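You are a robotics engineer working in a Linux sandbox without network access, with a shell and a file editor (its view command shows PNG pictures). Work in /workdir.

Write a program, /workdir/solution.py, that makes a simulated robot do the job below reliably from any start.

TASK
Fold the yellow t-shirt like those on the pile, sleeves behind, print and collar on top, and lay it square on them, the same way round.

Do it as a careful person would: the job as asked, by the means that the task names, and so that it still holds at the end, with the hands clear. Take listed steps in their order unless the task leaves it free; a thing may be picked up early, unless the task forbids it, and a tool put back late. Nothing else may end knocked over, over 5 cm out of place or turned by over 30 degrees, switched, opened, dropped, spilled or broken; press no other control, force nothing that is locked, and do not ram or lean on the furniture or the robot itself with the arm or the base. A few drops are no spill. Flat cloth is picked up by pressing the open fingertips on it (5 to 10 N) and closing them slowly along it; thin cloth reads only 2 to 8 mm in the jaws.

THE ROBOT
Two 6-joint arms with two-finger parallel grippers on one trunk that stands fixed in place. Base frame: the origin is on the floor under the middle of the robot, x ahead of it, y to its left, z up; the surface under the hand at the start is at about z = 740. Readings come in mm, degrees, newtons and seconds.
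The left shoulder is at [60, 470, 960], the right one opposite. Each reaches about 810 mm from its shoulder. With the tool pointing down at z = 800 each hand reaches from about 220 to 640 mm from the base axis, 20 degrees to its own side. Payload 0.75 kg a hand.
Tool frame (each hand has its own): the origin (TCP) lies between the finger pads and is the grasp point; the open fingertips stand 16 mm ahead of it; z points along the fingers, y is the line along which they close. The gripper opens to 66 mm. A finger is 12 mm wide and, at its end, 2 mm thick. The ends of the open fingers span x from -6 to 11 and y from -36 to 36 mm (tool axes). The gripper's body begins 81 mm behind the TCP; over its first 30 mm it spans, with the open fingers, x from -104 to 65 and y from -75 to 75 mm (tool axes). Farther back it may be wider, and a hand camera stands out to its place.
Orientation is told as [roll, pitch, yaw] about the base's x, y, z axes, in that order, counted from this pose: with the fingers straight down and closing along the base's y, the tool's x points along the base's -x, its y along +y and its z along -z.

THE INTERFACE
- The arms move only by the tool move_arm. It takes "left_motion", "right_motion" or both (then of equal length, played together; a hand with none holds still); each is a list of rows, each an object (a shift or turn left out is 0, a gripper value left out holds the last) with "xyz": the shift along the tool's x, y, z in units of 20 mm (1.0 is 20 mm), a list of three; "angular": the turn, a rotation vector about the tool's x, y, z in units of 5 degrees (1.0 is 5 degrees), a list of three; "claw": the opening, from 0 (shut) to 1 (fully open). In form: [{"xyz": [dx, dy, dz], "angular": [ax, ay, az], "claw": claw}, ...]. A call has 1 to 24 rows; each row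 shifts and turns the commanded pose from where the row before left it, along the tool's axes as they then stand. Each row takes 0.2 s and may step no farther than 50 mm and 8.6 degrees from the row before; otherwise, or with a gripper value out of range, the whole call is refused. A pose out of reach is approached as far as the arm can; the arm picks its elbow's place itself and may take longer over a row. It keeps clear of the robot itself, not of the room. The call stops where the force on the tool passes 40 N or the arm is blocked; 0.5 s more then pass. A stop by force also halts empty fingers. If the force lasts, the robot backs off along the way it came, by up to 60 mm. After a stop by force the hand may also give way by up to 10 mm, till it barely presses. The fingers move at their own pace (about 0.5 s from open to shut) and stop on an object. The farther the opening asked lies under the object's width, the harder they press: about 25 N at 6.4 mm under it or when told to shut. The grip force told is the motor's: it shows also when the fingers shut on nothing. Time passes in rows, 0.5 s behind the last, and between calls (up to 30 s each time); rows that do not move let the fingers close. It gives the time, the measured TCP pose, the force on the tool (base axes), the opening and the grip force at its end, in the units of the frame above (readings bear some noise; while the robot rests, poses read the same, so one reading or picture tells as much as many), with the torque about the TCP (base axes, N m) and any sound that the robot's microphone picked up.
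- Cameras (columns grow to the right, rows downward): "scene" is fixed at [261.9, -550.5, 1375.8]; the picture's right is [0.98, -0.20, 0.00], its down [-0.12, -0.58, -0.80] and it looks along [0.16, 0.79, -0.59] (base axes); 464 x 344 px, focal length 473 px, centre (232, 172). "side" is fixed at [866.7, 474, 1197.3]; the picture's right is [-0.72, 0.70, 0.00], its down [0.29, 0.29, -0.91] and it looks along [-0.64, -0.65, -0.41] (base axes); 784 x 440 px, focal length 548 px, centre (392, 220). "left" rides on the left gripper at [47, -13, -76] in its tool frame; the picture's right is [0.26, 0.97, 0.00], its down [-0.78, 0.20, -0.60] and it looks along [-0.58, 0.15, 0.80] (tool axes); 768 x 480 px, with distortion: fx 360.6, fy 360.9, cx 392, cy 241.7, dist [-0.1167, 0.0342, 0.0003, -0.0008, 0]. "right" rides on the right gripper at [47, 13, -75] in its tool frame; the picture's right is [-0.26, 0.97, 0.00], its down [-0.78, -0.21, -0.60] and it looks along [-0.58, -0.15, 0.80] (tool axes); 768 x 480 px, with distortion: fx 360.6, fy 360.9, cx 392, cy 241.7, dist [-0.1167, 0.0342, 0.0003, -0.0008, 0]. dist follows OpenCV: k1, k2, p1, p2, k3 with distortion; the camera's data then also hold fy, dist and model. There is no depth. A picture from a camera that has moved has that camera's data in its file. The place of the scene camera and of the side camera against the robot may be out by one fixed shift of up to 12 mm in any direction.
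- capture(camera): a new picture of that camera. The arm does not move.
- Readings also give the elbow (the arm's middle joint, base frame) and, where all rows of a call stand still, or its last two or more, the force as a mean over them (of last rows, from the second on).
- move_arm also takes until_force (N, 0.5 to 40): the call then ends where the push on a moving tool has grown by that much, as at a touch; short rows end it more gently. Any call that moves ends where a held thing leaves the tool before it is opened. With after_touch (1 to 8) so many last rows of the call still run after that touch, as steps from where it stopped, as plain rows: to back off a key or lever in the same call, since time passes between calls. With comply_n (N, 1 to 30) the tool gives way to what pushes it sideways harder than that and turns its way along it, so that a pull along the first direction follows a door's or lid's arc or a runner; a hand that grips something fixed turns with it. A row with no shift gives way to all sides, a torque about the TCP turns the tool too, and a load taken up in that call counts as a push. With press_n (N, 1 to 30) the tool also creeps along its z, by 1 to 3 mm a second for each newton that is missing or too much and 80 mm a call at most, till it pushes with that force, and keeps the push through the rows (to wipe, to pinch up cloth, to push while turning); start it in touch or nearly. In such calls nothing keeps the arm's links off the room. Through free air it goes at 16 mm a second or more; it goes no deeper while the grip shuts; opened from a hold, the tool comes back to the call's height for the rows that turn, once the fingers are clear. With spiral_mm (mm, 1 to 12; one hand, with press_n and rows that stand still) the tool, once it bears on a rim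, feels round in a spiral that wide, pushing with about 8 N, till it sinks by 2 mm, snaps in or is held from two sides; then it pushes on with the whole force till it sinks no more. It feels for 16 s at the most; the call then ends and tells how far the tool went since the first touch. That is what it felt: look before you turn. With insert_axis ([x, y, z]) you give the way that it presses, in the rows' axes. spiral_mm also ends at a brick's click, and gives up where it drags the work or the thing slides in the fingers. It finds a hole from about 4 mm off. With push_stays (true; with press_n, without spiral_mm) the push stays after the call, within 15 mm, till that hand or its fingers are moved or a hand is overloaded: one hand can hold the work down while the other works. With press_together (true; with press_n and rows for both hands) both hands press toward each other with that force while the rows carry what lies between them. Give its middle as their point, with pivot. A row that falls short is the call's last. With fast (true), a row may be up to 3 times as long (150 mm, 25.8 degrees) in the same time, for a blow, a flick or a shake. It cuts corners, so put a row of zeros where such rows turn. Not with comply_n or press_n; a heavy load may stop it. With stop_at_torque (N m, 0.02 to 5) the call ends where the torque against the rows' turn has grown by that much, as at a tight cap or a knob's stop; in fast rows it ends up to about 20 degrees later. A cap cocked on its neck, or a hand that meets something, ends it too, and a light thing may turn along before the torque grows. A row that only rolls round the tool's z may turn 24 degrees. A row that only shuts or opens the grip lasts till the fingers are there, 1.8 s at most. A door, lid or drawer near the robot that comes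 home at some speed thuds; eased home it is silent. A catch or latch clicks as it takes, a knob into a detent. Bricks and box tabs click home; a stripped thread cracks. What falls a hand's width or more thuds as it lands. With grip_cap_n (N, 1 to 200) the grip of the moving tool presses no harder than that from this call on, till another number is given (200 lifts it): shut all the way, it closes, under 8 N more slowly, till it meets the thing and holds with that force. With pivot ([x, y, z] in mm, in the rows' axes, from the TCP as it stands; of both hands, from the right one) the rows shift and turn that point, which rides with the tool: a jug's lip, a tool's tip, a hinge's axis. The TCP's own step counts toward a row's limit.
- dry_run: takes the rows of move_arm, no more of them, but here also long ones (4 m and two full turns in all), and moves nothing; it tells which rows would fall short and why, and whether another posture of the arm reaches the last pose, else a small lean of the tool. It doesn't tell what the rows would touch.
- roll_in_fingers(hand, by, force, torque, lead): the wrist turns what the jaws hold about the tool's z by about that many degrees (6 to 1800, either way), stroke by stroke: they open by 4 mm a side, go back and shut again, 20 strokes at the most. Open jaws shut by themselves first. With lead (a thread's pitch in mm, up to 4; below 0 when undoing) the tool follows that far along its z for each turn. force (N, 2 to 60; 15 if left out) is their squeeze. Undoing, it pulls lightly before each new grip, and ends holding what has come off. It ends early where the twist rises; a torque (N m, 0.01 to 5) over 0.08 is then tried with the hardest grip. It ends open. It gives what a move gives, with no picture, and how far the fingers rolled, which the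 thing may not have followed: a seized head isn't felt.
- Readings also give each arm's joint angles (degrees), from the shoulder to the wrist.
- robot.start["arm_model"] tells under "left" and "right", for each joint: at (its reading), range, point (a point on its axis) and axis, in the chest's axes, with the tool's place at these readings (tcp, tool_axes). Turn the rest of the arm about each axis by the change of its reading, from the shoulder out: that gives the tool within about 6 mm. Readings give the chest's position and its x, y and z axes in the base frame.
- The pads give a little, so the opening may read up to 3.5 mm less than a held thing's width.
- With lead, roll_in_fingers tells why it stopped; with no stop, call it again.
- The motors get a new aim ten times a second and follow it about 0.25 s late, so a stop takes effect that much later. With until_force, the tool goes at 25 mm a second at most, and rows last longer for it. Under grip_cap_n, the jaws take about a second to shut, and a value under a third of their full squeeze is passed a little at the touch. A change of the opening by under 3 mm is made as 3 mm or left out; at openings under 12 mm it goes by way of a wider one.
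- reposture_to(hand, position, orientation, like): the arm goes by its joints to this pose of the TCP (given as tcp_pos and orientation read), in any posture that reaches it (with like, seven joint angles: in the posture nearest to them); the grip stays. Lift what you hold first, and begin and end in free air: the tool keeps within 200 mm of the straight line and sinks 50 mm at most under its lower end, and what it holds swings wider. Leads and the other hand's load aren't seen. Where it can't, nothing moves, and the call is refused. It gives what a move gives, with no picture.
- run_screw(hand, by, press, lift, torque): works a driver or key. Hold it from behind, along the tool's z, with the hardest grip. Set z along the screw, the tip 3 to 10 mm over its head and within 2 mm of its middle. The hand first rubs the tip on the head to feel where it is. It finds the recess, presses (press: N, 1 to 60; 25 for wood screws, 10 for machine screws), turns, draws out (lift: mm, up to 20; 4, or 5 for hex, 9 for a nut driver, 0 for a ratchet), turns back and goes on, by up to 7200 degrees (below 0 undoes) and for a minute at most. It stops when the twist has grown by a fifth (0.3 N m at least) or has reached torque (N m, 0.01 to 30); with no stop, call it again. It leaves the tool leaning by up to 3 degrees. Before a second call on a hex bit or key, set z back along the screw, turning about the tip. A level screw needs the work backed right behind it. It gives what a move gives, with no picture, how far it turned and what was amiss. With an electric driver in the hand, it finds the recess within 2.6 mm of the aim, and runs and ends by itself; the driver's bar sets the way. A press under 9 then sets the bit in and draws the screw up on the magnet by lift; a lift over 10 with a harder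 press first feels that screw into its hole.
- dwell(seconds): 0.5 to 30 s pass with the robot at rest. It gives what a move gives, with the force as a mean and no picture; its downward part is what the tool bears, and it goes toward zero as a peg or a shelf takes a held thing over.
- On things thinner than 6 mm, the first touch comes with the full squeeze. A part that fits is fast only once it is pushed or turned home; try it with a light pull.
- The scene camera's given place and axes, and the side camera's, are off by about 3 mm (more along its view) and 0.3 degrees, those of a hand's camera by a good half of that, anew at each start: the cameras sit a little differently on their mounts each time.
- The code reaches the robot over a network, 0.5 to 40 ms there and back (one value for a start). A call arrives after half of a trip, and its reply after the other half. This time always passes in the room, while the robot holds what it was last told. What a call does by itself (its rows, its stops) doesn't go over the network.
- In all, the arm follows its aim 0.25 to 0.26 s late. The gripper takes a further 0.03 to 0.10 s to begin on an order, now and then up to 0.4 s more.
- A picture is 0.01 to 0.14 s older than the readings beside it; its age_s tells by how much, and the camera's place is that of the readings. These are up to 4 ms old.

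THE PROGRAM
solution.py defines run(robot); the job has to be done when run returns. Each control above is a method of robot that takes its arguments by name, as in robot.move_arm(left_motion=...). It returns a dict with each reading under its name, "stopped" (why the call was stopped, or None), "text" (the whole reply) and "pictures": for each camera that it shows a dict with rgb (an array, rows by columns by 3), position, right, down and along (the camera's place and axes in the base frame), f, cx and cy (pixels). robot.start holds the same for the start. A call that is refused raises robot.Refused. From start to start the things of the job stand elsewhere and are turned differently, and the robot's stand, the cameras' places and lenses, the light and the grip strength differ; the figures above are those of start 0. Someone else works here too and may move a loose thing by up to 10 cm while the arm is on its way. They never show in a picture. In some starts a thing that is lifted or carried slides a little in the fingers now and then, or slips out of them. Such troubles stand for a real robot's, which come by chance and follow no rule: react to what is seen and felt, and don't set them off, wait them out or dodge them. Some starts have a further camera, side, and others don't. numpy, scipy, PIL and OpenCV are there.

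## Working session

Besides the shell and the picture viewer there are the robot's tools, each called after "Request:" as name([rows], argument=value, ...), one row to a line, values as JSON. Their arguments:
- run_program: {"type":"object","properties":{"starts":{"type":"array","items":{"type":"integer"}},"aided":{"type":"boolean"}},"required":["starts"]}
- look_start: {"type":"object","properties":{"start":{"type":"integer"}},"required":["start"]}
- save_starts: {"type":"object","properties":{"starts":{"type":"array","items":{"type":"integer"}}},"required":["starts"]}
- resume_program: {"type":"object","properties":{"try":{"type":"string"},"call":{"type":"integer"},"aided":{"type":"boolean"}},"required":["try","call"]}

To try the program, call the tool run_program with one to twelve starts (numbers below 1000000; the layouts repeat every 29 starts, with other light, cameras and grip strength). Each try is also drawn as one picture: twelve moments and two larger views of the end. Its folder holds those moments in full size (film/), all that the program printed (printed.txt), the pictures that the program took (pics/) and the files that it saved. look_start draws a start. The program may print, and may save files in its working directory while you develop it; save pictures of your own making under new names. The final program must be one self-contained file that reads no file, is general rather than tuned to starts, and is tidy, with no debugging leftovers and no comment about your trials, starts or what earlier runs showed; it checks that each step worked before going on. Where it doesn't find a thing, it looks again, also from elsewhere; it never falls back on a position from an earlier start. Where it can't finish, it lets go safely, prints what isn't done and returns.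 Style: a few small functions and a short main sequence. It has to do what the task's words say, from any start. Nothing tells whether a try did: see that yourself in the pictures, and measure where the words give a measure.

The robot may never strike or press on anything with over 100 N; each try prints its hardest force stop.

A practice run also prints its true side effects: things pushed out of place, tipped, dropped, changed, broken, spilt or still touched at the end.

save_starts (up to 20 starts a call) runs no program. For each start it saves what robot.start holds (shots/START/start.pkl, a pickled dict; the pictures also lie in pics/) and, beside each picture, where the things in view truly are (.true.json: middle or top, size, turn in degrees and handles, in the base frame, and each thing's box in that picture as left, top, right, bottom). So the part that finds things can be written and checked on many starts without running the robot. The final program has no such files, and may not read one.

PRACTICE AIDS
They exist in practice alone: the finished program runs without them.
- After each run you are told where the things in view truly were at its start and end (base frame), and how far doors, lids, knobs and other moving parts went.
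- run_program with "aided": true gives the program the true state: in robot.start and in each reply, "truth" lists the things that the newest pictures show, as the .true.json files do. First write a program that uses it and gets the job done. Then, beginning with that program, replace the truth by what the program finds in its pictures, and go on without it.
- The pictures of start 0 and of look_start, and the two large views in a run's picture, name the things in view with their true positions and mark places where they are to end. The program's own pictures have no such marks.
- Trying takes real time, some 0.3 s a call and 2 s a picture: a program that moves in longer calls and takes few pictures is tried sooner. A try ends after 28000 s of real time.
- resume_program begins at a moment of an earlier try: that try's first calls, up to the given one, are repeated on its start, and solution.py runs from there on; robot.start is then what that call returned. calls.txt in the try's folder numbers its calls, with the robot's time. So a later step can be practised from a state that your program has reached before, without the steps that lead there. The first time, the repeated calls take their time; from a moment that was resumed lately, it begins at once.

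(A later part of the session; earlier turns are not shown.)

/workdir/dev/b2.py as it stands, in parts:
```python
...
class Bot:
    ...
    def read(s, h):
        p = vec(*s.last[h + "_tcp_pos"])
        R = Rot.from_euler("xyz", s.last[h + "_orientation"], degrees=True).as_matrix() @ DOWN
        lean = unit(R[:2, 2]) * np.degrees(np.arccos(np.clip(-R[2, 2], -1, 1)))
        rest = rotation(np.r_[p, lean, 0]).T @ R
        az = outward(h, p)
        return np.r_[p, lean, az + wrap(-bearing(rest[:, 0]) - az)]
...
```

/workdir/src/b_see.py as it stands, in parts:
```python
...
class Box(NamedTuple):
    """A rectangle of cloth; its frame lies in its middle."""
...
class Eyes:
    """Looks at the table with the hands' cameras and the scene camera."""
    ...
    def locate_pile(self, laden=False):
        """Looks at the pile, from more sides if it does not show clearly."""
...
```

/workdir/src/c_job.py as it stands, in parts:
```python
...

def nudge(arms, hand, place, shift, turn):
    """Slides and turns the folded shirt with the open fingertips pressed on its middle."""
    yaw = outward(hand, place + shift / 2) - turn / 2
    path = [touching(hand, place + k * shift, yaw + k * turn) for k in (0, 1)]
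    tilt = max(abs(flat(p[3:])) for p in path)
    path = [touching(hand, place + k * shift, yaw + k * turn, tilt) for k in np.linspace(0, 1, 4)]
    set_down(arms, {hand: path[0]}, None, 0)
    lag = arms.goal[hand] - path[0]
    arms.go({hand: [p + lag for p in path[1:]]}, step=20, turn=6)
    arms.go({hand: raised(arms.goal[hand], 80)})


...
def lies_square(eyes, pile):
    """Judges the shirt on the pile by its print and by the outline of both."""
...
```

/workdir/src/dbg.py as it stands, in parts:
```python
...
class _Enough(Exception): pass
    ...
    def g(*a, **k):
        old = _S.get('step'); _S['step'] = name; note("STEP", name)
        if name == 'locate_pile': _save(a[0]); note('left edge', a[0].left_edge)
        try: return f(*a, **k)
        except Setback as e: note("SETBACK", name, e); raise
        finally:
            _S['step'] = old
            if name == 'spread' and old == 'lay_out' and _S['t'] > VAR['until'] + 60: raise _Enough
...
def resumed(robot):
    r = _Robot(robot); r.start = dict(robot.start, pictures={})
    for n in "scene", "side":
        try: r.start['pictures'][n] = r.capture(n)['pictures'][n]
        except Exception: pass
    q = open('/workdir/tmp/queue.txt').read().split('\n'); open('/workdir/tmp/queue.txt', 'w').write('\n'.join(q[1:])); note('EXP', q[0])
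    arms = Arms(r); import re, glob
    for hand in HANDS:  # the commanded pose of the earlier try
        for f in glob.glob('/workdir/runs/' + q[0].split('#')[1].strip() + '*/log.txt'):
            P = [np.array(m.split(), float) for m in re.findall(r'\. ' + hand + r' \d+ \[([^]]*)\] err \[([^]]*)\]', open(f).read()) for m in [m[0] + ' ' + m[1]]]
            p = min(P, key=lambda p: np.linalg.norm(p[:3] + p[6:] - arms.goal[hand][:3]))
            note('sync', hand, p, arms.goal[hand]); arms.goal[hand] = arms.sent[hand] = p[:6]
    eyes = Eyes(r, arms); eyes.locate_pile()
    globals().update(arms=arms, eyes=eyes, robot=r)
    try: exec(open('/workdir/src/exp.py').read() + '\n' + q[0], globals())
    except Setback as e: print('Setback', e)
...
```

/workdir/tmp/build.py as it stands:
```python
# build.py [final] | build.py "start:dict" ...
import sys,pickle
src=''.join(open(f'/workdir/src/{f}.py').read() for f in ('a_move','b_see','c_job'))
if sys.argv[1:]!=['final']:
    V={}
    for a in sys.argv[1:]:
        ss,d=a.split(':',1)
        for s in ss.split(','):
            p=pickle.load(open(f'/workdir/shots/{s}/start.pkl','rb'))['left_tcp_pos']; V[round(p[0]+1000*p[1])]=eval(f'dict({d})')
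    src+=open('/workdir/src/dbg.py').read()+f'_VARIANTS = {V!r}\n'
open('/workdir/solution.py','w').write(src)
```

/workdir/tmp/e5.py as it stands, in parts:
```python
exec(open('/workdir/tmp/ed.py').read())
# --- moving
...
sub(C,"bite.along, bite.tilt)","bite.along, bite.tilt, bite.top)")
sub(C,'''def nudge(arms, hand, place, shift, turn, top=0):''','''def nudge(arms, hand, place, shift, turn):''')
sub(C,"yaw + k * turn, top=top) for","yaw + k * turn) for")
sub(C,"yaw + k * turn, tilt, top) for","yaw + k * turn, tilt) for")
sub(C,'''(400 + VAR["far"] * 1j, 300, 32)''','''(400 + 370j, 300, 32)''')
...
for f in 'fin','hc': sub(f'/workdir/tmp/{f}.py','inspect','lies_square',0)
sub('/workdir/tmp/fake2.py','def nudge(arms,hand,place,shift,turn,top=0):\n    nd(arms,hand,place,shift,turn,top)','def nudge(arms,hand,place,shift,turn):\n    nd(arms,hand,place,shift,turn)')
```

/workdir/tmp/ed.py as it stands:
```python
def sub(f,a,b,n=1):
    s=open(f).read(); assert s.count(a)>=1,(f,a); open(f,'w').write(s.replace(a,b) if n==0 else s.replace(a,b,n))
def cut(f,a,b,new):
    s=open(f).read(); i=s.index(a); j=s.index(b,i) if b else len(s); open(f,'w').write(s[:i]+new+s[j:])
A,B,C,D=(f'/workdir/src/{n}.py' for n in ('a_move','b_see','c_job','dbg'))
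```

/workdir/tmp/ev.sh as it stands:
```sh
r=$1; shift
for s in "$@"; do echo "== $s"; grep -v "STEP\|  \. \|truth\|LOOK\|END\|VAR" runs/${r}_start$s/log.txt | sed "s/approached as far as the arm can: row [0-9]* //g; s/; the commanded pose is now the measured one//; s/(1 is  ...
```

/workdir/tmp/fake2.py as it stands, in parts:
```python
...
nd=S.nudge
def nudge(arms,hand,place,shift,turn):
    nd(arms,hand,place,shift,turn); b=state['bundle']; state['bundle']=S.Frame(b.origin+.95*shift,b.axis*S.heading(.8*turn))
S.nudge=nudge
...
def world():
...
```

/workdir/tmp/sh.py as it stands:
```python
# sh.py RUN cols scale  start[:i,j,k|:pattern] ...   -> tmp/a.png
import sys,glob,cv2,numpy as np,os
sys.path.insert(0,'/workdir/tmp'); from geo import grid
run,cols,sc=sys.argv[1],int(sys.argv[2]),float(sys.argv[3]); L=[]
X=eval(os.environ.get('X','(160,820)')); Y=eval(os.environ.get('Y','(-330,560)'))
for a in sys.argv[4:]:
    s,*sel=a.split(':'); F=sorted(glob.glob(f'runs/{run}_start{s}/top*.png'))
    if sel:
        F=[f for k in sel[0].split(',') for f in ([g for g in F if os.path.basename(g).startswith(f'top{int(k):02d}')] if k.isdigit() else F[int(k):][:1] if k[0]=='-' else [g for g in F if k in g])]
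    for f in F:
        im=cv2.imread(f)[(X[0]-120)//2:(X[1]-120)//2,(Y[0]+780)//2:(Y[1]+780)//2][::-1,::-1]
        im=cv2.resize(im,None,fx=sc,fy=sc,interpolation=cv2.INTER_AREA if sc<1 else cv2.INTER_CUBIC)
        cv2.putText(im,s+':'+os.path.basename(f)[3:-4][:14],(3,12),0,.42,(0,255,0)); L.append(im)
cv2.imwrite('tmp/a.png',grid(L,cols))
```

```bash
cd /workdir; W=135 sh tmp/ev.sh 053 1 2 3 4 13 14 15 16 17 19 20 21 | grep -v "clock\|left edge\|tail\|clear True\|diagonal\|flat True\|home"; python3 tmp/fin.py 053 5 1.1 1 2 3 4 13 14 15 17 20 21
```

```text
== 1
88s #53 flat False (424+411j) -94.4 -91.8 104.6 10.2 (495+159j)
109s #68 strip (416+152j) 84.4 (474.8 180.7 17.2) 154.9 199.9
129s #80 bundle (405+51j) 79.8 (245.7 202.5 8.2)
143s #88 bundle (398+134j) -174.8 (233.2 198.7 5.5)
145s #90 fetch (447-159j) 16.3 234.1 0.0
154s #95 fetch (453-154j) 15.2 19.3 0.0
156s #98 bundle (398+133j) -174.7 (233.3 199.1 5.1)
184s #111 on pile (11-9j) -36.4 -139.0 137.1 -131.6 112.3 -6.9 (254.4 230.9 7.4)
207s #126 return (18+104j) -15.3
218s #131 laden True (500-274j) 25.4 (227.0 206.6 2.1)
218s #131 return (2-8j) -5.4
218s #131 SETBACK stack the shirt does not lie square on the pile
242s #148 SETBACK spread the shirt does not hang down to the table
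276s #168 SETBACK spread the shirt does not hang down to the table
== 2
5s #5 clear False (461-500j) -9.5 (235.2 207.2 1.5)
88s #55 flat False (404+407j) -94.7 -91.8 91.0 22.5 (485+162j)
108s #66 strip (397+157j) 81.6 (468.9 177.4 28.0) 164.3 206.3
126s #75 clear False (460-499j) -9.8 (235.5 207.8 2.7)
130s #80 bundle (390+61j) 78.9 (242.8 203.7 6.1)
143s #88 bundle (392+133j) -176.0 (234.0 201.9 15.1)
145s #90 clear False (460-500j) -9.3 (235.3 207.2 1.3)
147s #92 fetch (419-166j) 17.1 633.6 0.0
159s #98 fetch (413-166j) 20.0 13.0 3.8
162s #101 bundle (391+132j) -175.9 (234.2 203.0 14.5)
189s #116 on pile (-2-24j) -25.6 -133.4 118.7 -124.2 104.4 -3.5 (242.4 222.4 3.7)
211s #131 return (-97+314j) 30.7
225s #137 laden False (466-502j) -12.6 (232.5 204.7 8.8)
226s #139 laden True (462-500j) -11.9 (231.6 202.5 3.9)
226s #139 return (4+0j) -2.1
226s #139 SETBACK stack the shirt does not lie square on the pile
231s #143 clear False (465-496j) -11.1 (239.1 207.2 2.0)
253s #158 SETBACK spread the shirt does not hang down to the table
266s #165 clear False (465-497j) -11.4 (238.8 208.0 4.7)
287s #180 SETBACK spread the shirt does not hang down to the table
== 3
6s #5 clear False (426-429j) 20.0 (233.4 208.5 0.9)
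8s #7 clear False (426-430j) 20.3 (233.6 207.5 1.4)
102s #57 flat False (403+407j) -91.0 -90.0 101.2 4.3 (485+162j)
117s #68 strip (400+159j) 86.8 (473.4 187.9 6.5) 180.4 193.7
137s #77 clear False (426-430j) 20.2 (233.3 209.2 0.8)
139s #79 clear False (426-430j) 20.6 (233.6 208.4 0.9)
143s #84 bundle (393+57j) 86.6 (239.1 209.0 23.5)
156s #92 bundle (391+127j) 178.0 (231.2 210.7 19.1)
158s #94 clear False (426-430j) 20.0 (233.1 208.7 1.1)
161s #96 clear False (426-430j) 20.4 (233.6 207.4 1.1)
163s #98 fetch (410-158j) 4.1 440.7 0.0
173s #103 fetch (389-155j) 3.2 17.5 17.5
175s #106 bundle (391+128j) 178.3 (231.6 213.1 19.1)
201s #119 on pile (-9-3j) -27.0 -123.8 129.2 -127.6 123.2 2.0 (238.6 241.9 16.1)
223s #134 return (61+271j) -17.3
236s #139 laden False (419-434j) 13.3 (225.8 202.9 1.8)
238s #141 laden False (418-433j) 13.7 (226.3 204.4 2.1)
240s #143 laden True (418-433j) 13.6 (226.3 204.4 2.1)
240s #143 return (-8-0j) -6.7
240s #143 SETBACK stack the shirt does not lie square on the pile
246s #147 clear False (417-428j) 13.1 (231.8 208.3 1.4)
248s #149 clear False (417-428j) 13.4 (232.1 207.6 1.4)
271s #164 SETBACK spread the shirt does not hang down to the table
== 4
86s #53 flat False (412+412j) -96.5 -92.2 107.8 4.6 (497+147j)
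102s #64 strip (391+160j) 83.0 (474.1 185.0 11.0) 164.0 199.3
123s #76 bundle (382+63j) 84.3 (241.5 196.4 7.2)
135s #84 bundle (400+123j) -178.0 (235.7 196.6 9.0)
138s #86 fetch (430-173j) 12.8 356.7 0.1
148s #91 fetch (427-174j) 11.8 0.0 0.0
150s #94 bundle (399+122j) -178.1 (235.4 197.9 8.6)
172s #105 on pile (16-18j) 6.5 -137.9 135.2 -123.1 104.2 -8.1 (248.7 221.4 3.9)
194s #120 return (-39+178j) 21.3
206s #125 laden True (433-361j) -15.0 (226.3 204.7 1.4)
206s #125 return (-2-5j) -5.7
206s #125 SETBACK stack the shirt does not lie square on the pile
232s #142 SETBACK spread the shirt does not hang down to the table
265s #162 SETBACK spread the shirt does not hang down to the table
== 13
6s #5 clear False (407-290j) -21.1 (237.5 236.0 20.0)
8s #7 clear False (407-290j) -21.2 (235.8 234.1 21.4)
10s #9 clear False (407-290j) -21.2 (235.8 234.1 21.4)
12s #11 clear False (407-290j) -21.4 (236.7 234.5 21.1)
92s #59 flat False (399+404j) -98.0 -90.6 105.2 6.5 (493+132j)
108s #70 strip (383+161j) 82.1 (461.1 178.1 16.1) 165.4 194.6
127s #79 clear False (405-295j) -21.8 (237.4 248.8 25.5)
129s #81 clear False (404-295j) -21.6 (235.6 248.2 25.6)
131s #83 clear False (404-295j) -21.6 (235.6 248.2 25.6)
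133s #85 clear False (405-296j) -21.8 (237.1 247.8 25.1)
136s #88 bundle (379+76j) 78.4 (258.1 195.4 6.7)
149s #96 bundle (391+130j) -179.0 (249.4 197.2 8.6)
151s #98 clear False (407-291j) -23.2 (236.1 241.2 28.3)
152s #100 clear False (405-293j) -22.2 (235.8 242.6 26.5)
155s #102 clear False (405-293j) -22.2 (235.8 242.6 26.5)
157s #104 clear False (406-292j) -22.6 (236.9 241.3 27.5)
157s #104 fetch (412-148j) 0.4 262.0 0.0
168s #109 fetch (422-137j) -1.2 1.9 1.9
170s #112 bundle (390+128j) -179.4 (248.4 199.5 8.8)
199s #125 on pile (-13-15j) -33.5 -139.6 120.4 -134.4 130.0 -4.4 (249.5 249.9 14.0)
222s #140 return (-45+149j) 21.2
234s #145 laden True (391-295j) -26.1 (232.9 225.2 22.0)
234s #145 return (-13-9j) -3.5
234s #145 SETBACK stack the shirt does not lie square on the pile
239s #149 clear False (386-296j) -26.1 (238.3 245.6 9.9)
241s #151 clear False (385-297j) -25.2 (237.8 247.2 8.5)
243s #153 clear False (385-297j) -25.2 (237.8 247.2 8.5)
245s #155 clear False (385-297j) -25.2 (238.7 247.7 8.5)
265s #168 SETBACK spread the shirt's lowest corner is not on the table
== 14
88s #53 flat False (401+409j) -95.9 -92.2 98.7 2.6 (493+156j)
103s #64 strip (386+158j) 83.9 (475.7 177.8 6.6) 160.6 187.1
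123s #76 bundle (371+58j) 80.6 (244.2 191.1 5.7)
135s #84 bundle (378+106j) -178.7 (235.2 188.2 9.3)
138s #86 fetch (402-161j) 1.8 320.6 2.5
147s #91 fetch (385-158j) 5.8 23.0 23.0
149s #94 bundle (378+105j) -178.5 (235.4 189.4 9.1)
170s #105 on pile (6-8j) -5.4 -143.7 127.3 -114.8 108.3 -3.1 (254.3 213.9 10.7)
170s #105 return (-31+201j) 12.0
182s #110 laden True (385-364j) -13.1 (258.1 212.8 12.0)
182s #110 return (-9-4j) -6.9
== 15
104s #53 flat False (397+414j) -89.4 -90.2 100.7 3.6 (477+177j)
118s #64 strip (391+165j) 85.3 (469.0 187.8 10.9) 179.4 188.6
143s #76 bundle (387+70j) 78.0 (229.4 190.6 23.1)
157s #84 bundle (389+159j) -175.7 (225.4 187.5 20.9)
160s #86 fetch (475-144j) 17.5 412.1 0.2
170s #91 fetch (480-135j) 15.6 0.0 0.0
173s #94 bundle (389+158j) -175.2 (225.0 187.1 21.7)
200s #107 on pile (-1-11j) -25.6 -124.6 129.5 -118.1 94.5 -4.3 (233.6 206.9 7.5)
200s #107 return (-38+220j) 15.4
212s #112 laden True (496-343j) -10.9 (241.5 211.9 5.7)
212s #112 return (-24+12j) -11.1
== 16
90s #53 flat False (414+404j) -98.3 -91.1 117.2 6.5 (502+120j)
101s #58 !! stopped in row 10 (left hand): the held thing left the tool []
101s #58 SETBACK fold_far_side stopped in row 10 (left hand): the held thing left the tool
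266s #156 SETBACK fold_near_side the hem does not lie open
271s #160 clear False (410-96j) 15.2 (250.6 496.2 61.8)
== 17
85s #53 flat False (416+399j) -87.8 -91.3 108.8 7.6 (474+149j)
99s #64 strip (402+162j) 83.3 (458.8 194.4 13.5) 169.7 213.5
119s #76 bundle (386+79j) 80.3 (241.3 213.6 9.8)
131s #84 bundle (397+107j) 179.2 (233.0 213.8 5.4)
134s #86 fetch (411-172j) 9.7 621.4 0.1
145s #92 fetch (392-186j) 14.4 23.6 23.6
147s #95 bundle (397+106j) 179.1 (233.0 215.1 5.0)
167s #104 !! None ["left hand out of reach, (row 1: the arm would meet the robot's body; short by 6.0 mm and 0.0 degrees)"]
172s #108 on pile (14-17j) -17.2 -127.6 135.1 -120.2 112.1 -7.3 (244.0 222.1 5.7)
172s #108 return (-59+327j) 18.4
186s #114 laden False (456-523j) -8.3 (244.5 234.3 15.2)
187s #116 laden False (455-526j) -8.2 (245.4 238.7 10.4)
189s #118 laden False (455-525j) -8.0 (245.6 236.1 13.2)
191s #120 laden False (456-526j) -8.1 (246.2 234.5 13.0)
191s #120 return (28-8j) -4.0
== 19
87s #53 flat False (419+408j) -98.9 -91.9 105.6 6.8 (491+152j)
103s #64 strip (400+155j) 84.5 (474.0 180.9 18.2) 156.5 201.7
124s #76 bundle (390+58j) 79.9 (243.5 200.5 5.5)
137s #84 bundle (399+189j) -175.7 (239.8 199.6 8.1)
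139s #86 fetch (485-134j) 19.0 404.3 0.0
149s #91 fetch (498-122j) 16.6 9.3 0.0
152s #94 bundle (398+189j) -174.6 (240.5 200.3 15.0)
152s #94 SETBACK lay_on_pile the right hand does not reach the cloth
176s #109 return (-42+201j) 4.8
189s #114 laden True (554-318j) 12.6 (226.0 202.9 2.4)
189s #114 return (-24+6j) 1.9
189s #114 SETBACK stack the right hand does not reach the cloth
213s #131 SETBACK spread the right hand does not reach the cloth
250s #151 SETBACK spread the shirt's lowest corner is not on the table
283s #171 SETBACK spread the shirt's lowest corner is not on the table
== 20
87s #53 flat False (404+415j) -93.1 -90.0 100.6 4.1 (493+164j)
101s #64 strip (403+165j) 88.1 (473.2 188.2 6.5) 175.5 196.4
121s #76 bundle (396+66j) 84.7 (248.8 203.9 5.1)
134s #84 bundle (390+110j) 179.2 (241.2 202.4 10.2)
136s #86 fetch (401-156j) -0.2 175.5 2.1
145s #91 fetch (383-150j) 1.5 21.0 21.0
147s #94 bundle (390+109j) 179.1 (241.8 203.9 9.8)
170s #107 on pile (4-29j) -35.4 -139.2 135.5 -132.4 143.5 -11.3 (243.7 262.9 12.2)
191s #122 return (21+133j) -9.3
202s #127 laden True (375-297j) 1.1 (233.6 205.9 2.1)
202s #127 return (-13-12j) -8.9
202s #127 SETBACK stack the shirt does not lie square on the pile
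227s #144 SETBACK spread the shirt does not hang down to the table
259s #164 SETBACK spread the shirt does not hang down to the table
291s #184 SETBACK spread the shirt does not hang down to the table
== 21
92s #53 flat False (406+404j) -94.1 -92.5 93.3 10.6 (490+150j)
107s #64 strip (390+159j) 81.0 (474.1 168.5 14.2) 164.4 176.6
128s #76 bundle (364+78j) 75.7 (246.3 179.1 10.1)
141s #84 bundle (391+140j) -176.9 (250.6 178.1 5.7)
144s #86 fetch (436-163j) 15.5 416.8 0.0
154s #91 fetch (435-153j) 14.6 0.0 0.0
157s #94 bundle (391+139j) -176.4 (250.8 179.6 6.6)
179s #105 on pile (-26+8j) -22.5 -150.7 114.7 -113.4 115.1 3.5 (256.4 219.2 5.6)
201s #120 return (-59+218j) 29.5
213s #125 laden True (429-373j) -20.6 (229.8 204.8 1.4)
213s #125 return (-10+4j) -5.8
213s #125 SETBACK stack the shirt does not lie square on the pile
239s #142 SETBACK spread the right hand does not reach the cloth
272s #162 SETBACK spread the shirt does not hang down to the table
```

View /workdir/tmp/a.png

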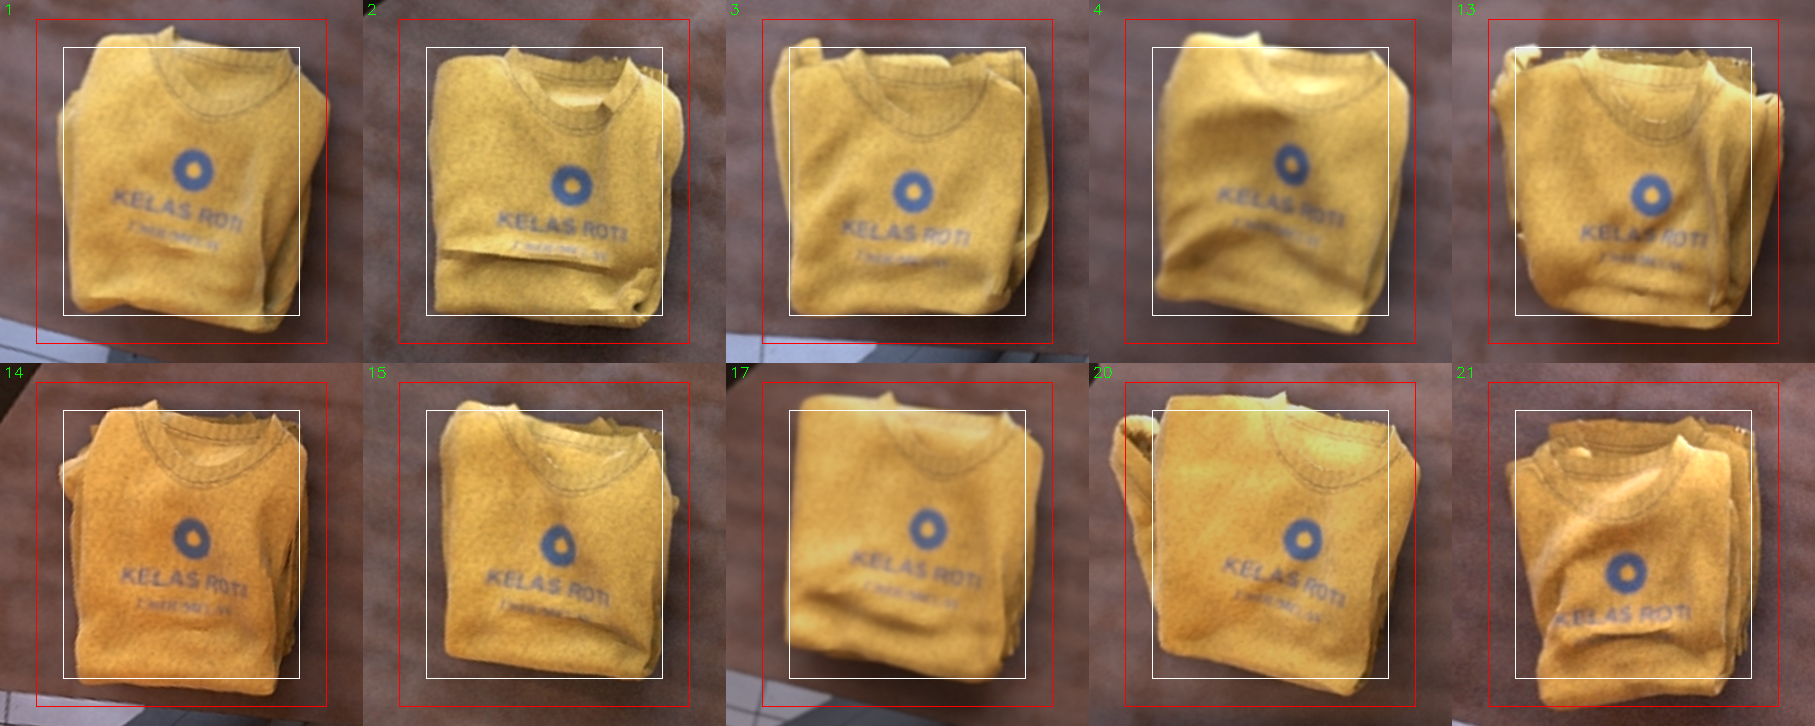

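```bash
cd /workdir && cat > tmp/sk.py <<'EOF'
import glob,re,sys,numpy as np
R=[]
for r in sys.argv[1:]:
  for f in sorted(glob.glob(f'runs/{r}_*/log.txt')):
    L=open(f).read().split('\n')
    for i in [i for i,l in enumerate(L) if 'STEP lay_on_pile' in l]:
        M={'left':[],'right':[]}; res=None
        b=[l for l in L[:i] if ' bundle ' in l][-1].split(); p=[l for l in L[:i] if ' clear ' in l][-1].split()
        t=[l for l in L[:i] if 'truth {' in l]; t=t and eval(t[-1][t[-1].index('{'):t[-1].index('}')+1])
        for l in L[i:]:
            m=re.search(r'\. (\w+) (\d+) \[([^]]*)\] err \[([^]]*)\].* w (\S+)',l)
            if m and float(m[5])<12: M[m[1]].append(np.r_[np.array(m[3].split(),float),np.array(m[4].split(),float),float(m[5])])
            if 'on pile' in l: res=l.split(); break
            if 'SETBACK' in l: break
        if not res or res[4]=='None': continue
        k=[j for j,q in enumerate(M['left']) if q[2]>1000][-1]; k2=[j for j,q in enumerate(M['right']) if q[2]>1000][-1]
        a,c=M['left'][k],M['right'][k2]; e,g=M['left'][k+1],M['right'][k2+1]
        ring=complex(res[4]); ang=float(res[-4]); neck=(complex(*t['neck'][:2])-complex(b[3]))/np.exp(1j*np.radians(float(b[4]))) if t else 0j
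        print(f[5:-8].replace('_start',':').ljust(7),f"pile {p[4]:>11} {p[5]:>5} neck {neck.imag:4.0f} | hang L",a[6:9].astype(int),a[3:5].astype(int),'R',c[6:9].astype(int),f"dz {a[2]+a[8]-c[2]-c[8]:3.0f} | end",e[6:9].astype(int),g[6:9].astype(int),f"| w {a[9]} {c[9]} ring {ring.real:3.0f} {ring.imag:3.0f} ang {ang}")
EOF
python3 tmp/sk.py 052 053
```

```text
052:0   pile  (451-166j)  18.2 neck  -20 | hang L [-2  0 -4] [ 39 -45] R [  1   0 -15] dz  11 | end [ 4 -1  8] [3 3 5] | w 4.2 6.3 ring  -1  13 ang 1.8
052:10  pile  (439-152j)   3.6 neck   -4 | hang L [-2 -1 -6] [ 40 -54] R [  3   1 -11] dz   5 | end [ 4 -2  8] [3 3 6] | w 3.4 4.9 ring -18  10 ang 0.2
052:11  pile  (484-156j)  14.9 neck   -4 | hang L [-4  0 -4] [ 47 -51] R [  3  -4 -14] dz  10 | end [ 3 -3  8] [ 6 -4  6] | w 3.3 4.1 ring  24 -14 ang -0.9
052:12  pile  (423-170j)   7.2 neck  -22 | hang L [-3 -1  0] [ 38 -52] R [  0   3 -10] dz  10 | end [ 4 -1 10] [5 1 8] | w 4.3 6.2 ring   4  -3 ang -3.0
052:22  pile  (411-163j)   1.7 neck   -8 | hang L [-3 -2 -1] [ 36 -54] R [  2  -1 -11] dz  10 | end [ 3 -5 10] [ 7 -1  6] | w 6.3 6.0 ring -14   7 ang 2.6
052:5   pile  (437-176j)  10.8 neck  -18 | hang L [-3  1 -5] [ 41 -52] R [  3   2 -12] dz   7 | end [ 7 -4 10] [4 2 6] | w 5.3 4.6 ring  -1   7 ang -3.5
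052:6   pile  (485-148j)  14.0 neck  -10 | hang L [-2  0 -2] [ 46 -51] R [  2  -1 -17] dz  15 | end [ 4 -1  9] [3 0 4] | w 5.3 2.4 ring  27  27 ang 6.2
052:7   pile  (450-174j)  12.7 neck   -3 | hang L [-4 -1 -1] [ 43 -52] R [  0  -4 -10] dz   9 | end [ 5  0 10] [ 4 -2  5] | w 6.6 3.5 ring   2   6 ang -0.8
052:8   pile  (413-177j)   6.0 neck  -10 | hang L [-3 -1 -6] [ 38 -53] R [  1  -2 -11] dz   5 | end [ 4 -1  6] [ 6 -2  6] | w 6.0 4.5 ring  -2   6 ang -1.5
053:1   pile  (457-169j)  15.2 neck  -13 | hang L [ 0 -1 -1] [ 44 -51] R [ 0  4 -8] dz   7 | end [ 8 -2  8] [7 5 9] | w 5.5 6.5 ring  11  -9 ang -6.9
053:13  pile  (422-137j)  -1.2 neck  -19 | hang L [-2  0 -7] [ 36 -54] R [ 1  2 -8] dz   1 | end [ 4 -1  6] [ 6  5 10] | w 3.1 4.2 ring -13 -15 ang -4.4
053:14  pile  (385-158j)   5.8 neck   -9 | hang L [-2  0 -5] [ 30 -47] R [-1  0 -9] dz   4 | end [ 8 -2  4] [3 3 7] | w 5.8 7.0 ring   6  -8 ang -3.1
053:15  pile  (480-135j)  15.6 neck  -16 | hang L [-1 -1 -3] [ 43 -47] R [  1   2 -15] dz  12 | end [ 5 -1  7] [5 4 9] | w 5.3 4.9 ring  -1 -11 ang -4.3
053:17  pile  (392-186j)  14.4 neck   -6 | hang L [ -2  -1 -11] [ 34 -45] R [ 1  0 -9] dz  -2 | end [11  1  7] [6 5 8] | w 4.7 6.2 ring  14 -17 ang -7.3
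053:2   pile  (416-174j)  20.9 neck  -15 | hang L [-2 -1 -1] [ 35 -39] R [  2   0 -13] dz  12 | end [5 0 5] [2 6 9] | w 7.3 5.6 ring  -2 -24 ang -3.5
053:20  pile  (383-150j)   1.5 neck   -9 | hang L [-1  0  0] [ 29 -49] R [ 1  2 -9] dz   9 | end [ 4 -3  6] [ 7  4 10] | w 2.4 5.9 ring   4 -29 ang -11.3
053:21  pile  (435-153j)  14.6 neck  -10 | hang L [-2  0 -4] [ 36 -44] R [  2   3 -12] dz   8 | end [ 7 -2  8] [7 6 9] | w 6.6 5.3 ring -26   8 ang 3.5
053:3   pile  (389-155j)   3.2 neck  -12 | hang L [-4 -3  0] [ 30 -49] R [ 3  2 -7] dz   7 | end [ 7 -2  8] [4 6 7] | w 5.6 4.2 ring  -9  -3 ang 2.0
053:4   pile  (427-174j)  11.8 neck  -14 | hang L [1 0 2] [ 39 -50] R [  2   1 -11] dz  13 | end [ 5 -5 10] [4 4 5] | w 4.5 5.9 ring  16 -18 ang -8.1
```

```bash
cd /workdir && X="(220,560)" Y="(-20,320)" python3 tmp/sh.py 053 6 1.6 1:turn_shirt 2:turn_shirt 3:turn_shirt 4:turn_shirt 13:turn_shirt 14:turn_shirt 15:turn_shirt 17:turn_shirt 20:turn_shirt 21:turn_shirt
```

```text
(no output)
```

View /workdir/tmp/a.png

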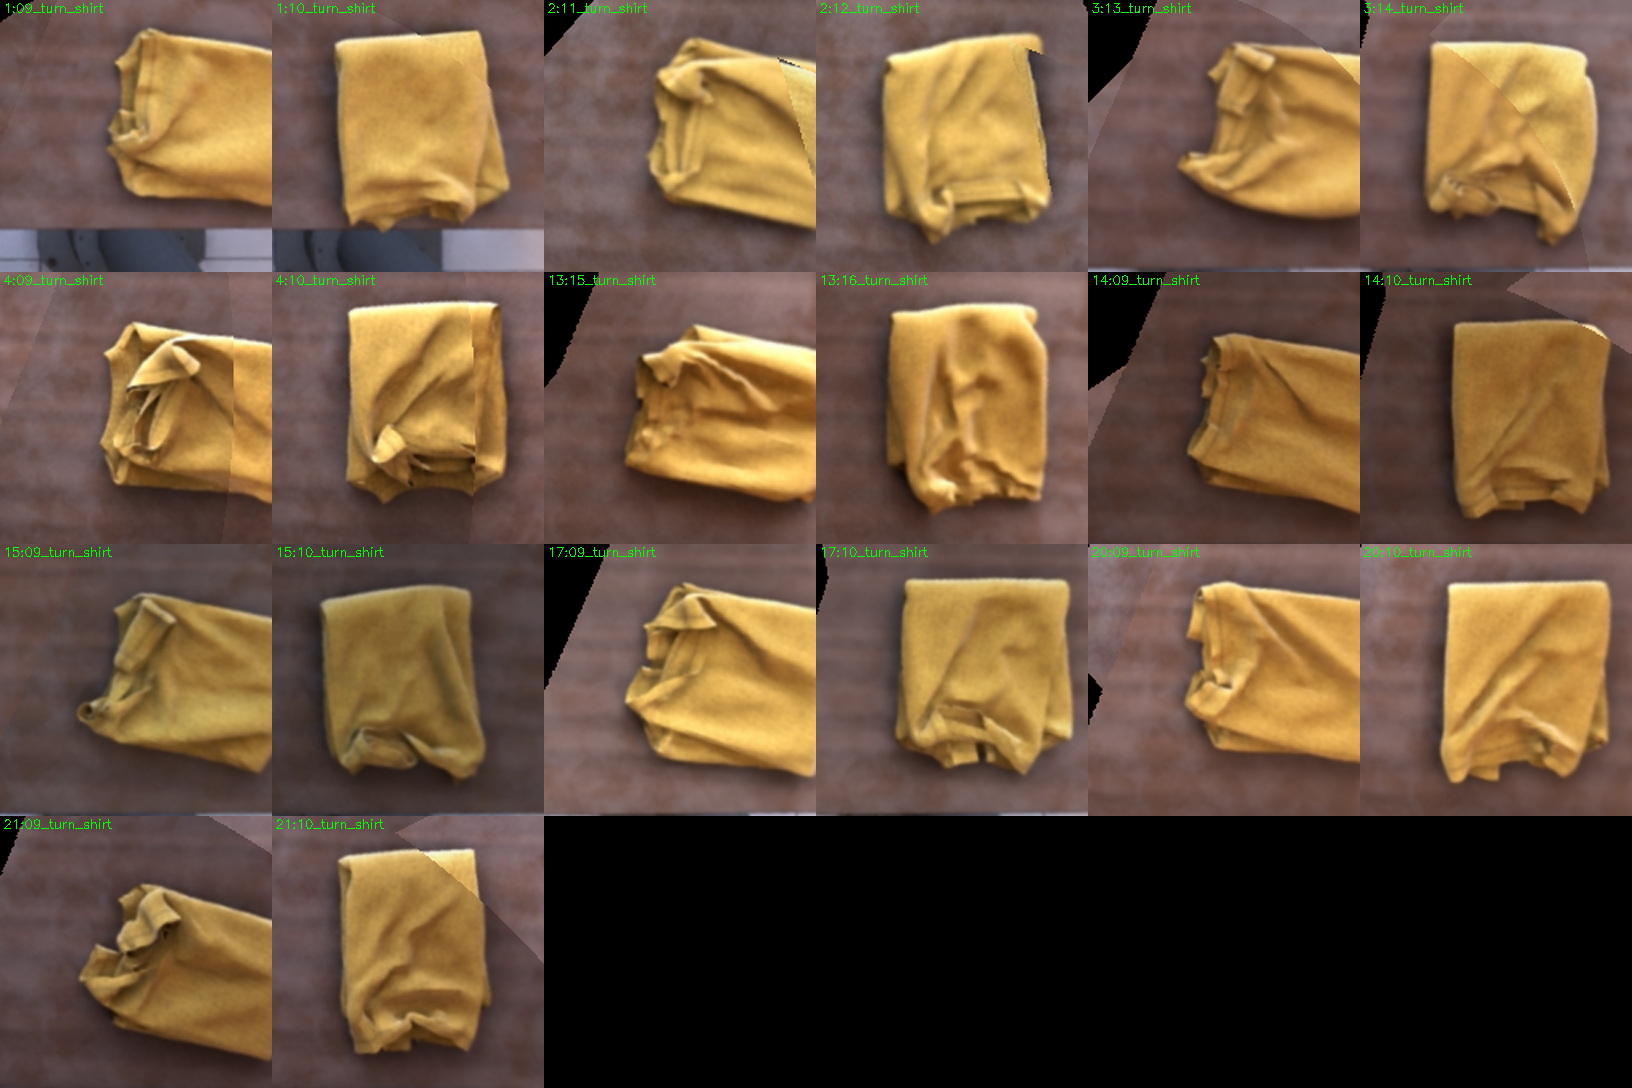

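```bash
cd /workdir && for s in 1 4 19 20 21 16; do ls runs/053_start$s/top* | sed 's/.*top//; s/.png//' | tail -n +13 | tr '\n' ' '; echo; done; X="(200,760)" Y="(-300,560)" python3 tmp/sh.py 053 6 .7 1:-1,-2,-4,-5 4:-1,-2,-4,-5 19:-1,-2,-4,-5,-7,-8 20:-1,-2,-5,-8 21:-1,-2,-4,-5 13:-1,-2
```

```text
13_stack 14_lies_square 15_take_off 16_stack 17_slide_pile 18_None 19_None 20_spread 21_None 22_None 23_spread 
13_stack 14_lies_square 15_take_off 16_stack 17_slide_pile 18_None 19_None 20_spread 21_None 22_None 23_spread 
13_stack 14_take_off 15_stack 16_slide_pile 17_None 18_None 19_spread 20_None 21_None 22_spread 23_None 24_None 25_spread 
13_stack 14_lies_square 15_take_off 16_stack 17_slide_pile 18_None 19_None 20_spread 21_None 22_None 23_spread 24_None 25_None 26_spread 
13_stack 14_lies_square 15_take_off 16_stack 17_slide_pile 18_None 19_None 20_spread 21_None 22_None 23_spread 
13_lay_out 14_lay_out 15_spread 16_lay_out 17_fold_near_side 18_None 19_None 20_None 21_spread 
```

View /workdir/tmp/a.png

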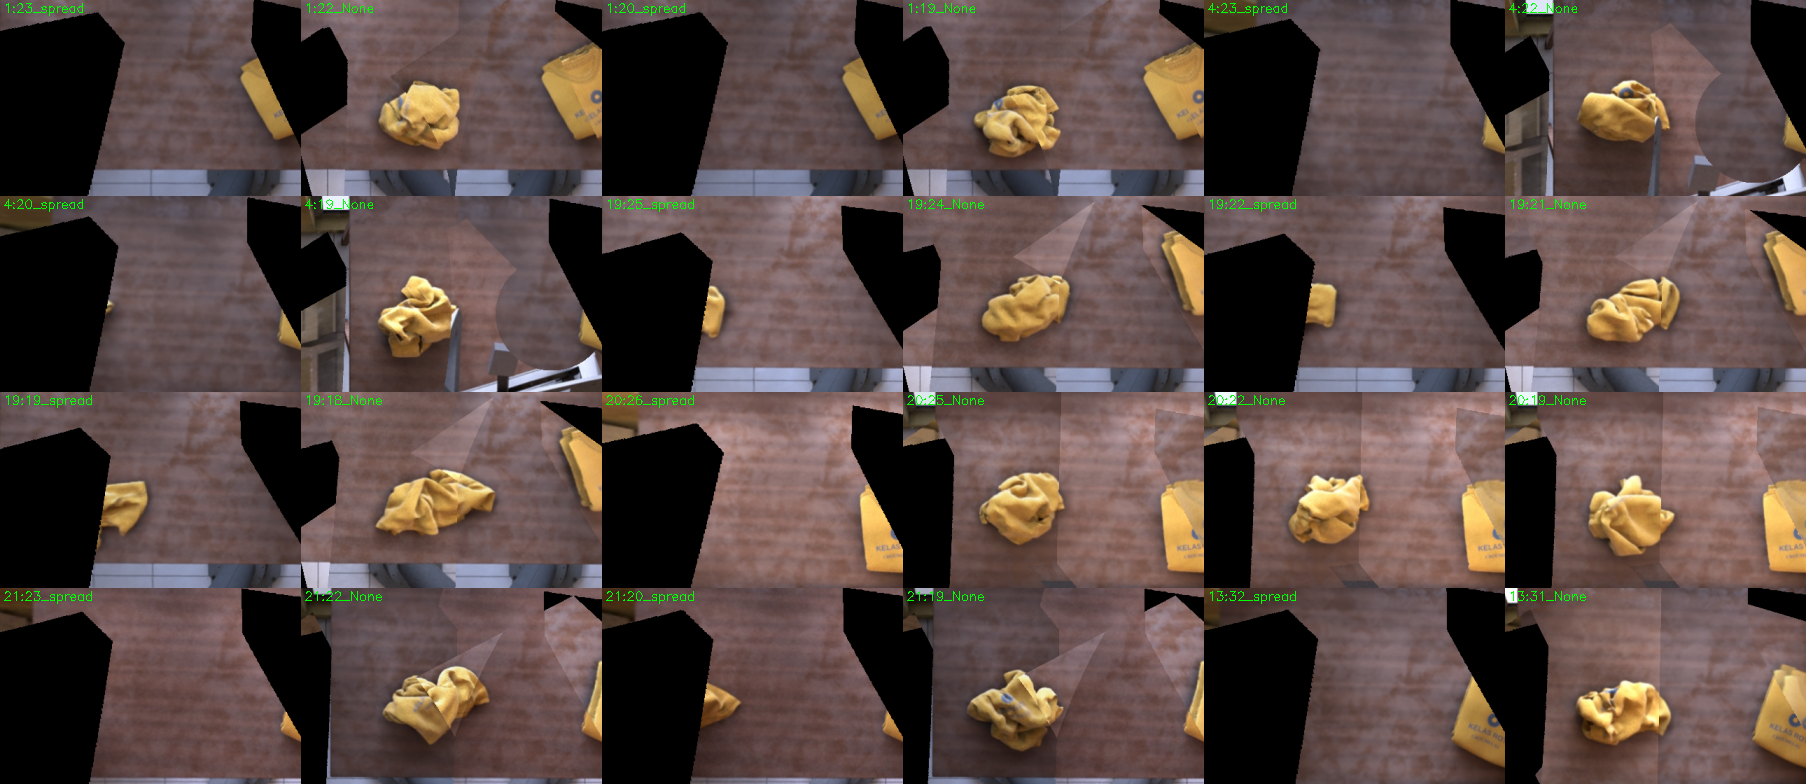

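```bash
cd /workdir && cat src/exp.py; cat > tmp/e6.py <<'EOF'
exec(open('/workdir/tmp/ed.py').read())
sub(C,'''def nudge(arms, hand, place, shift, turn):''','''def nudge(arms, hand, place, shift, turn, top=0):''')
sub(C,"yaw + k * turn) for","yaw + k * turn, top=top) for")
sub(C,"yaw + k * turn, tilt) for","yaw + k * turn, tilt, top) for")
sub('/workdir/tmp/fake2.py','def nudge(arms,hand,place,shift,turn):\n    nd(arms,hand,place,shift,turn)','def nudge(arms,hand,place,shift,turn,top=0):\n    nd(arms,hand,place,shift,turn,top)')
sub(D,"eyes = Eyes(r, arms); eyes.locate_pile()","eyes = Eyes(r, arms)")
EOF
python3 tmp/e6.py; cat > src/exp.py <<'EOF'
def on(pile):
    eyes.pile = Box(pile, 244, 215, 0); lies_square(eyes, pile)
def try_nudges(pile, *moves):
    on(pile)
    for shift, turn, top in moves:
        nudge(arms, "right", pile.world(0j), shift * pile.axis, turn, top); on(pile)
EOF
grep -n "clear True\|on pile" runs/053_start4/log.txt | sed -n 4,6p; echo 'try_nudges(Frame(427-174j, heading(11.8)), (-8+22j, 10, 46), (25j, 0, 41), (-25j, 0, 52)) # 053_start4' > tmp/queue.txt; python3 tmp/build.py
```

```text
def shot(tag='', cams=('scene',)):
    for c in cams:
        if c in robot.start['pictures'] or c in HANDS: robot.capture(c)
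    t = _S.pop('truth', None)
    if t:
        g = (arms.measured('left') + arms.measured('right'))[:3] / 2
        note('SHOT', tag, g.round(), *[(np.array(q) - [g[0], g[1], 740]).round() for q in t['own_corners'] + [t['neck']]])
def watch(half, tilt, squeeze=0):
    pile = eyes.pile.frame
    eyes.look(left=400 + 140j); frame, length, width, _ = folded(eyes, -1)
    fold, sides = VAR["deep"] - length / 2, {"left": -1, "right": 1}
    poses = take(arms, {hand: Bite(frame.world(complex(fold, side * half)), frame.axis, frame.axis, 40 + VAR["deep"], tilt)
                        for hand, side in sides.items()}, press=VAR['press'], thickness=2.4)
    turn = bearing(-pile.axis / frame.axis)
    way = [(frame.world(fold - ahead), height, 0, 0) for ahead, height in ((10, 60), (20, 180), (15, 290))]
    way += [(pile.world(ahead), PILE_HEIGHT + height, 1, lean)
            for ahead, height, lean in ((150, 262, 15), (135, 228, 15), (85, 215, 20), (10, 162, 20), (-70, 70, 20), (-105, 32, 20))]
    shot('bite')
    for part in way[:3], way[3:4], way[4:]:
      paths = {h: [] for h in HANDS}
      for place, height, k, lean in part:
        for hand, side in sides.items():
            outs = 1j * side * frame.axis, -1j * side * pile.axis
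            paths[hand].append(pose(place + half * outs[k], height, poses[hand][5] + k * turn, lean * pile.axis - tilt * outs[k]))
      carry(arms, paths, 40); shot(height, ('side', 'scene'))
    let_go(arms, HANDS, -30 * pile.axis, 36); shot('end')
    inspect(eyes, pile)
152:148s #91 clear True (427-174j) 11.8 (231.7 216.3 1.5)
181:172s #105 on pile (16-18j) 6.5 -137.9 135.2 -123.1 104.2 -8.1 (248.7 221.4 3.9)
201:194s #120 clear True (426-174j) 12.0 (231.5 215.7 1.3)
```

Request:
resume_program(try="053_start4", call=105, aided=true)

```text
start 4: the program ran to its end; ended at 204 s after 28 calls; force stops 0; side effects: tee pile was pushed out of place; picture: runs/054_start4/film.png
truly, at the start (base frame, mm): yellow t-shirt middle [354.0, 169.0, 777.0], its own corners (two of the hem, then the upper outer ends) [[341.0, 215.0, 741.0], [365.0, 170.0, 742.0], [302.0, 77.0, 741.0], [321.0, 142.0, 741.0]], the middle of its top edge [338.0, 140.0, 801.0], 16% lying open; folded yellow t-shirt middle [437.0, -351.0, 771.0], turned -97.0 degrees; folded yellow t-shirt middle [446.0, -355.0, 750.0], turned -100.0 degrees
truly, at the end (base frame, mm): yellow t-shirt middle [425.0, -174.0, 793.0], its own corners (two of the hem, then the upper outer ends) [[522.0, -76.0, 787.0], [515.0, -224.0, 792.0], [482.0, -139.0, 797.0], [485.0, -208.0, 786.0]], the middle of its top edge [550.0, -171.0, 783.0], 29% lying open
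```

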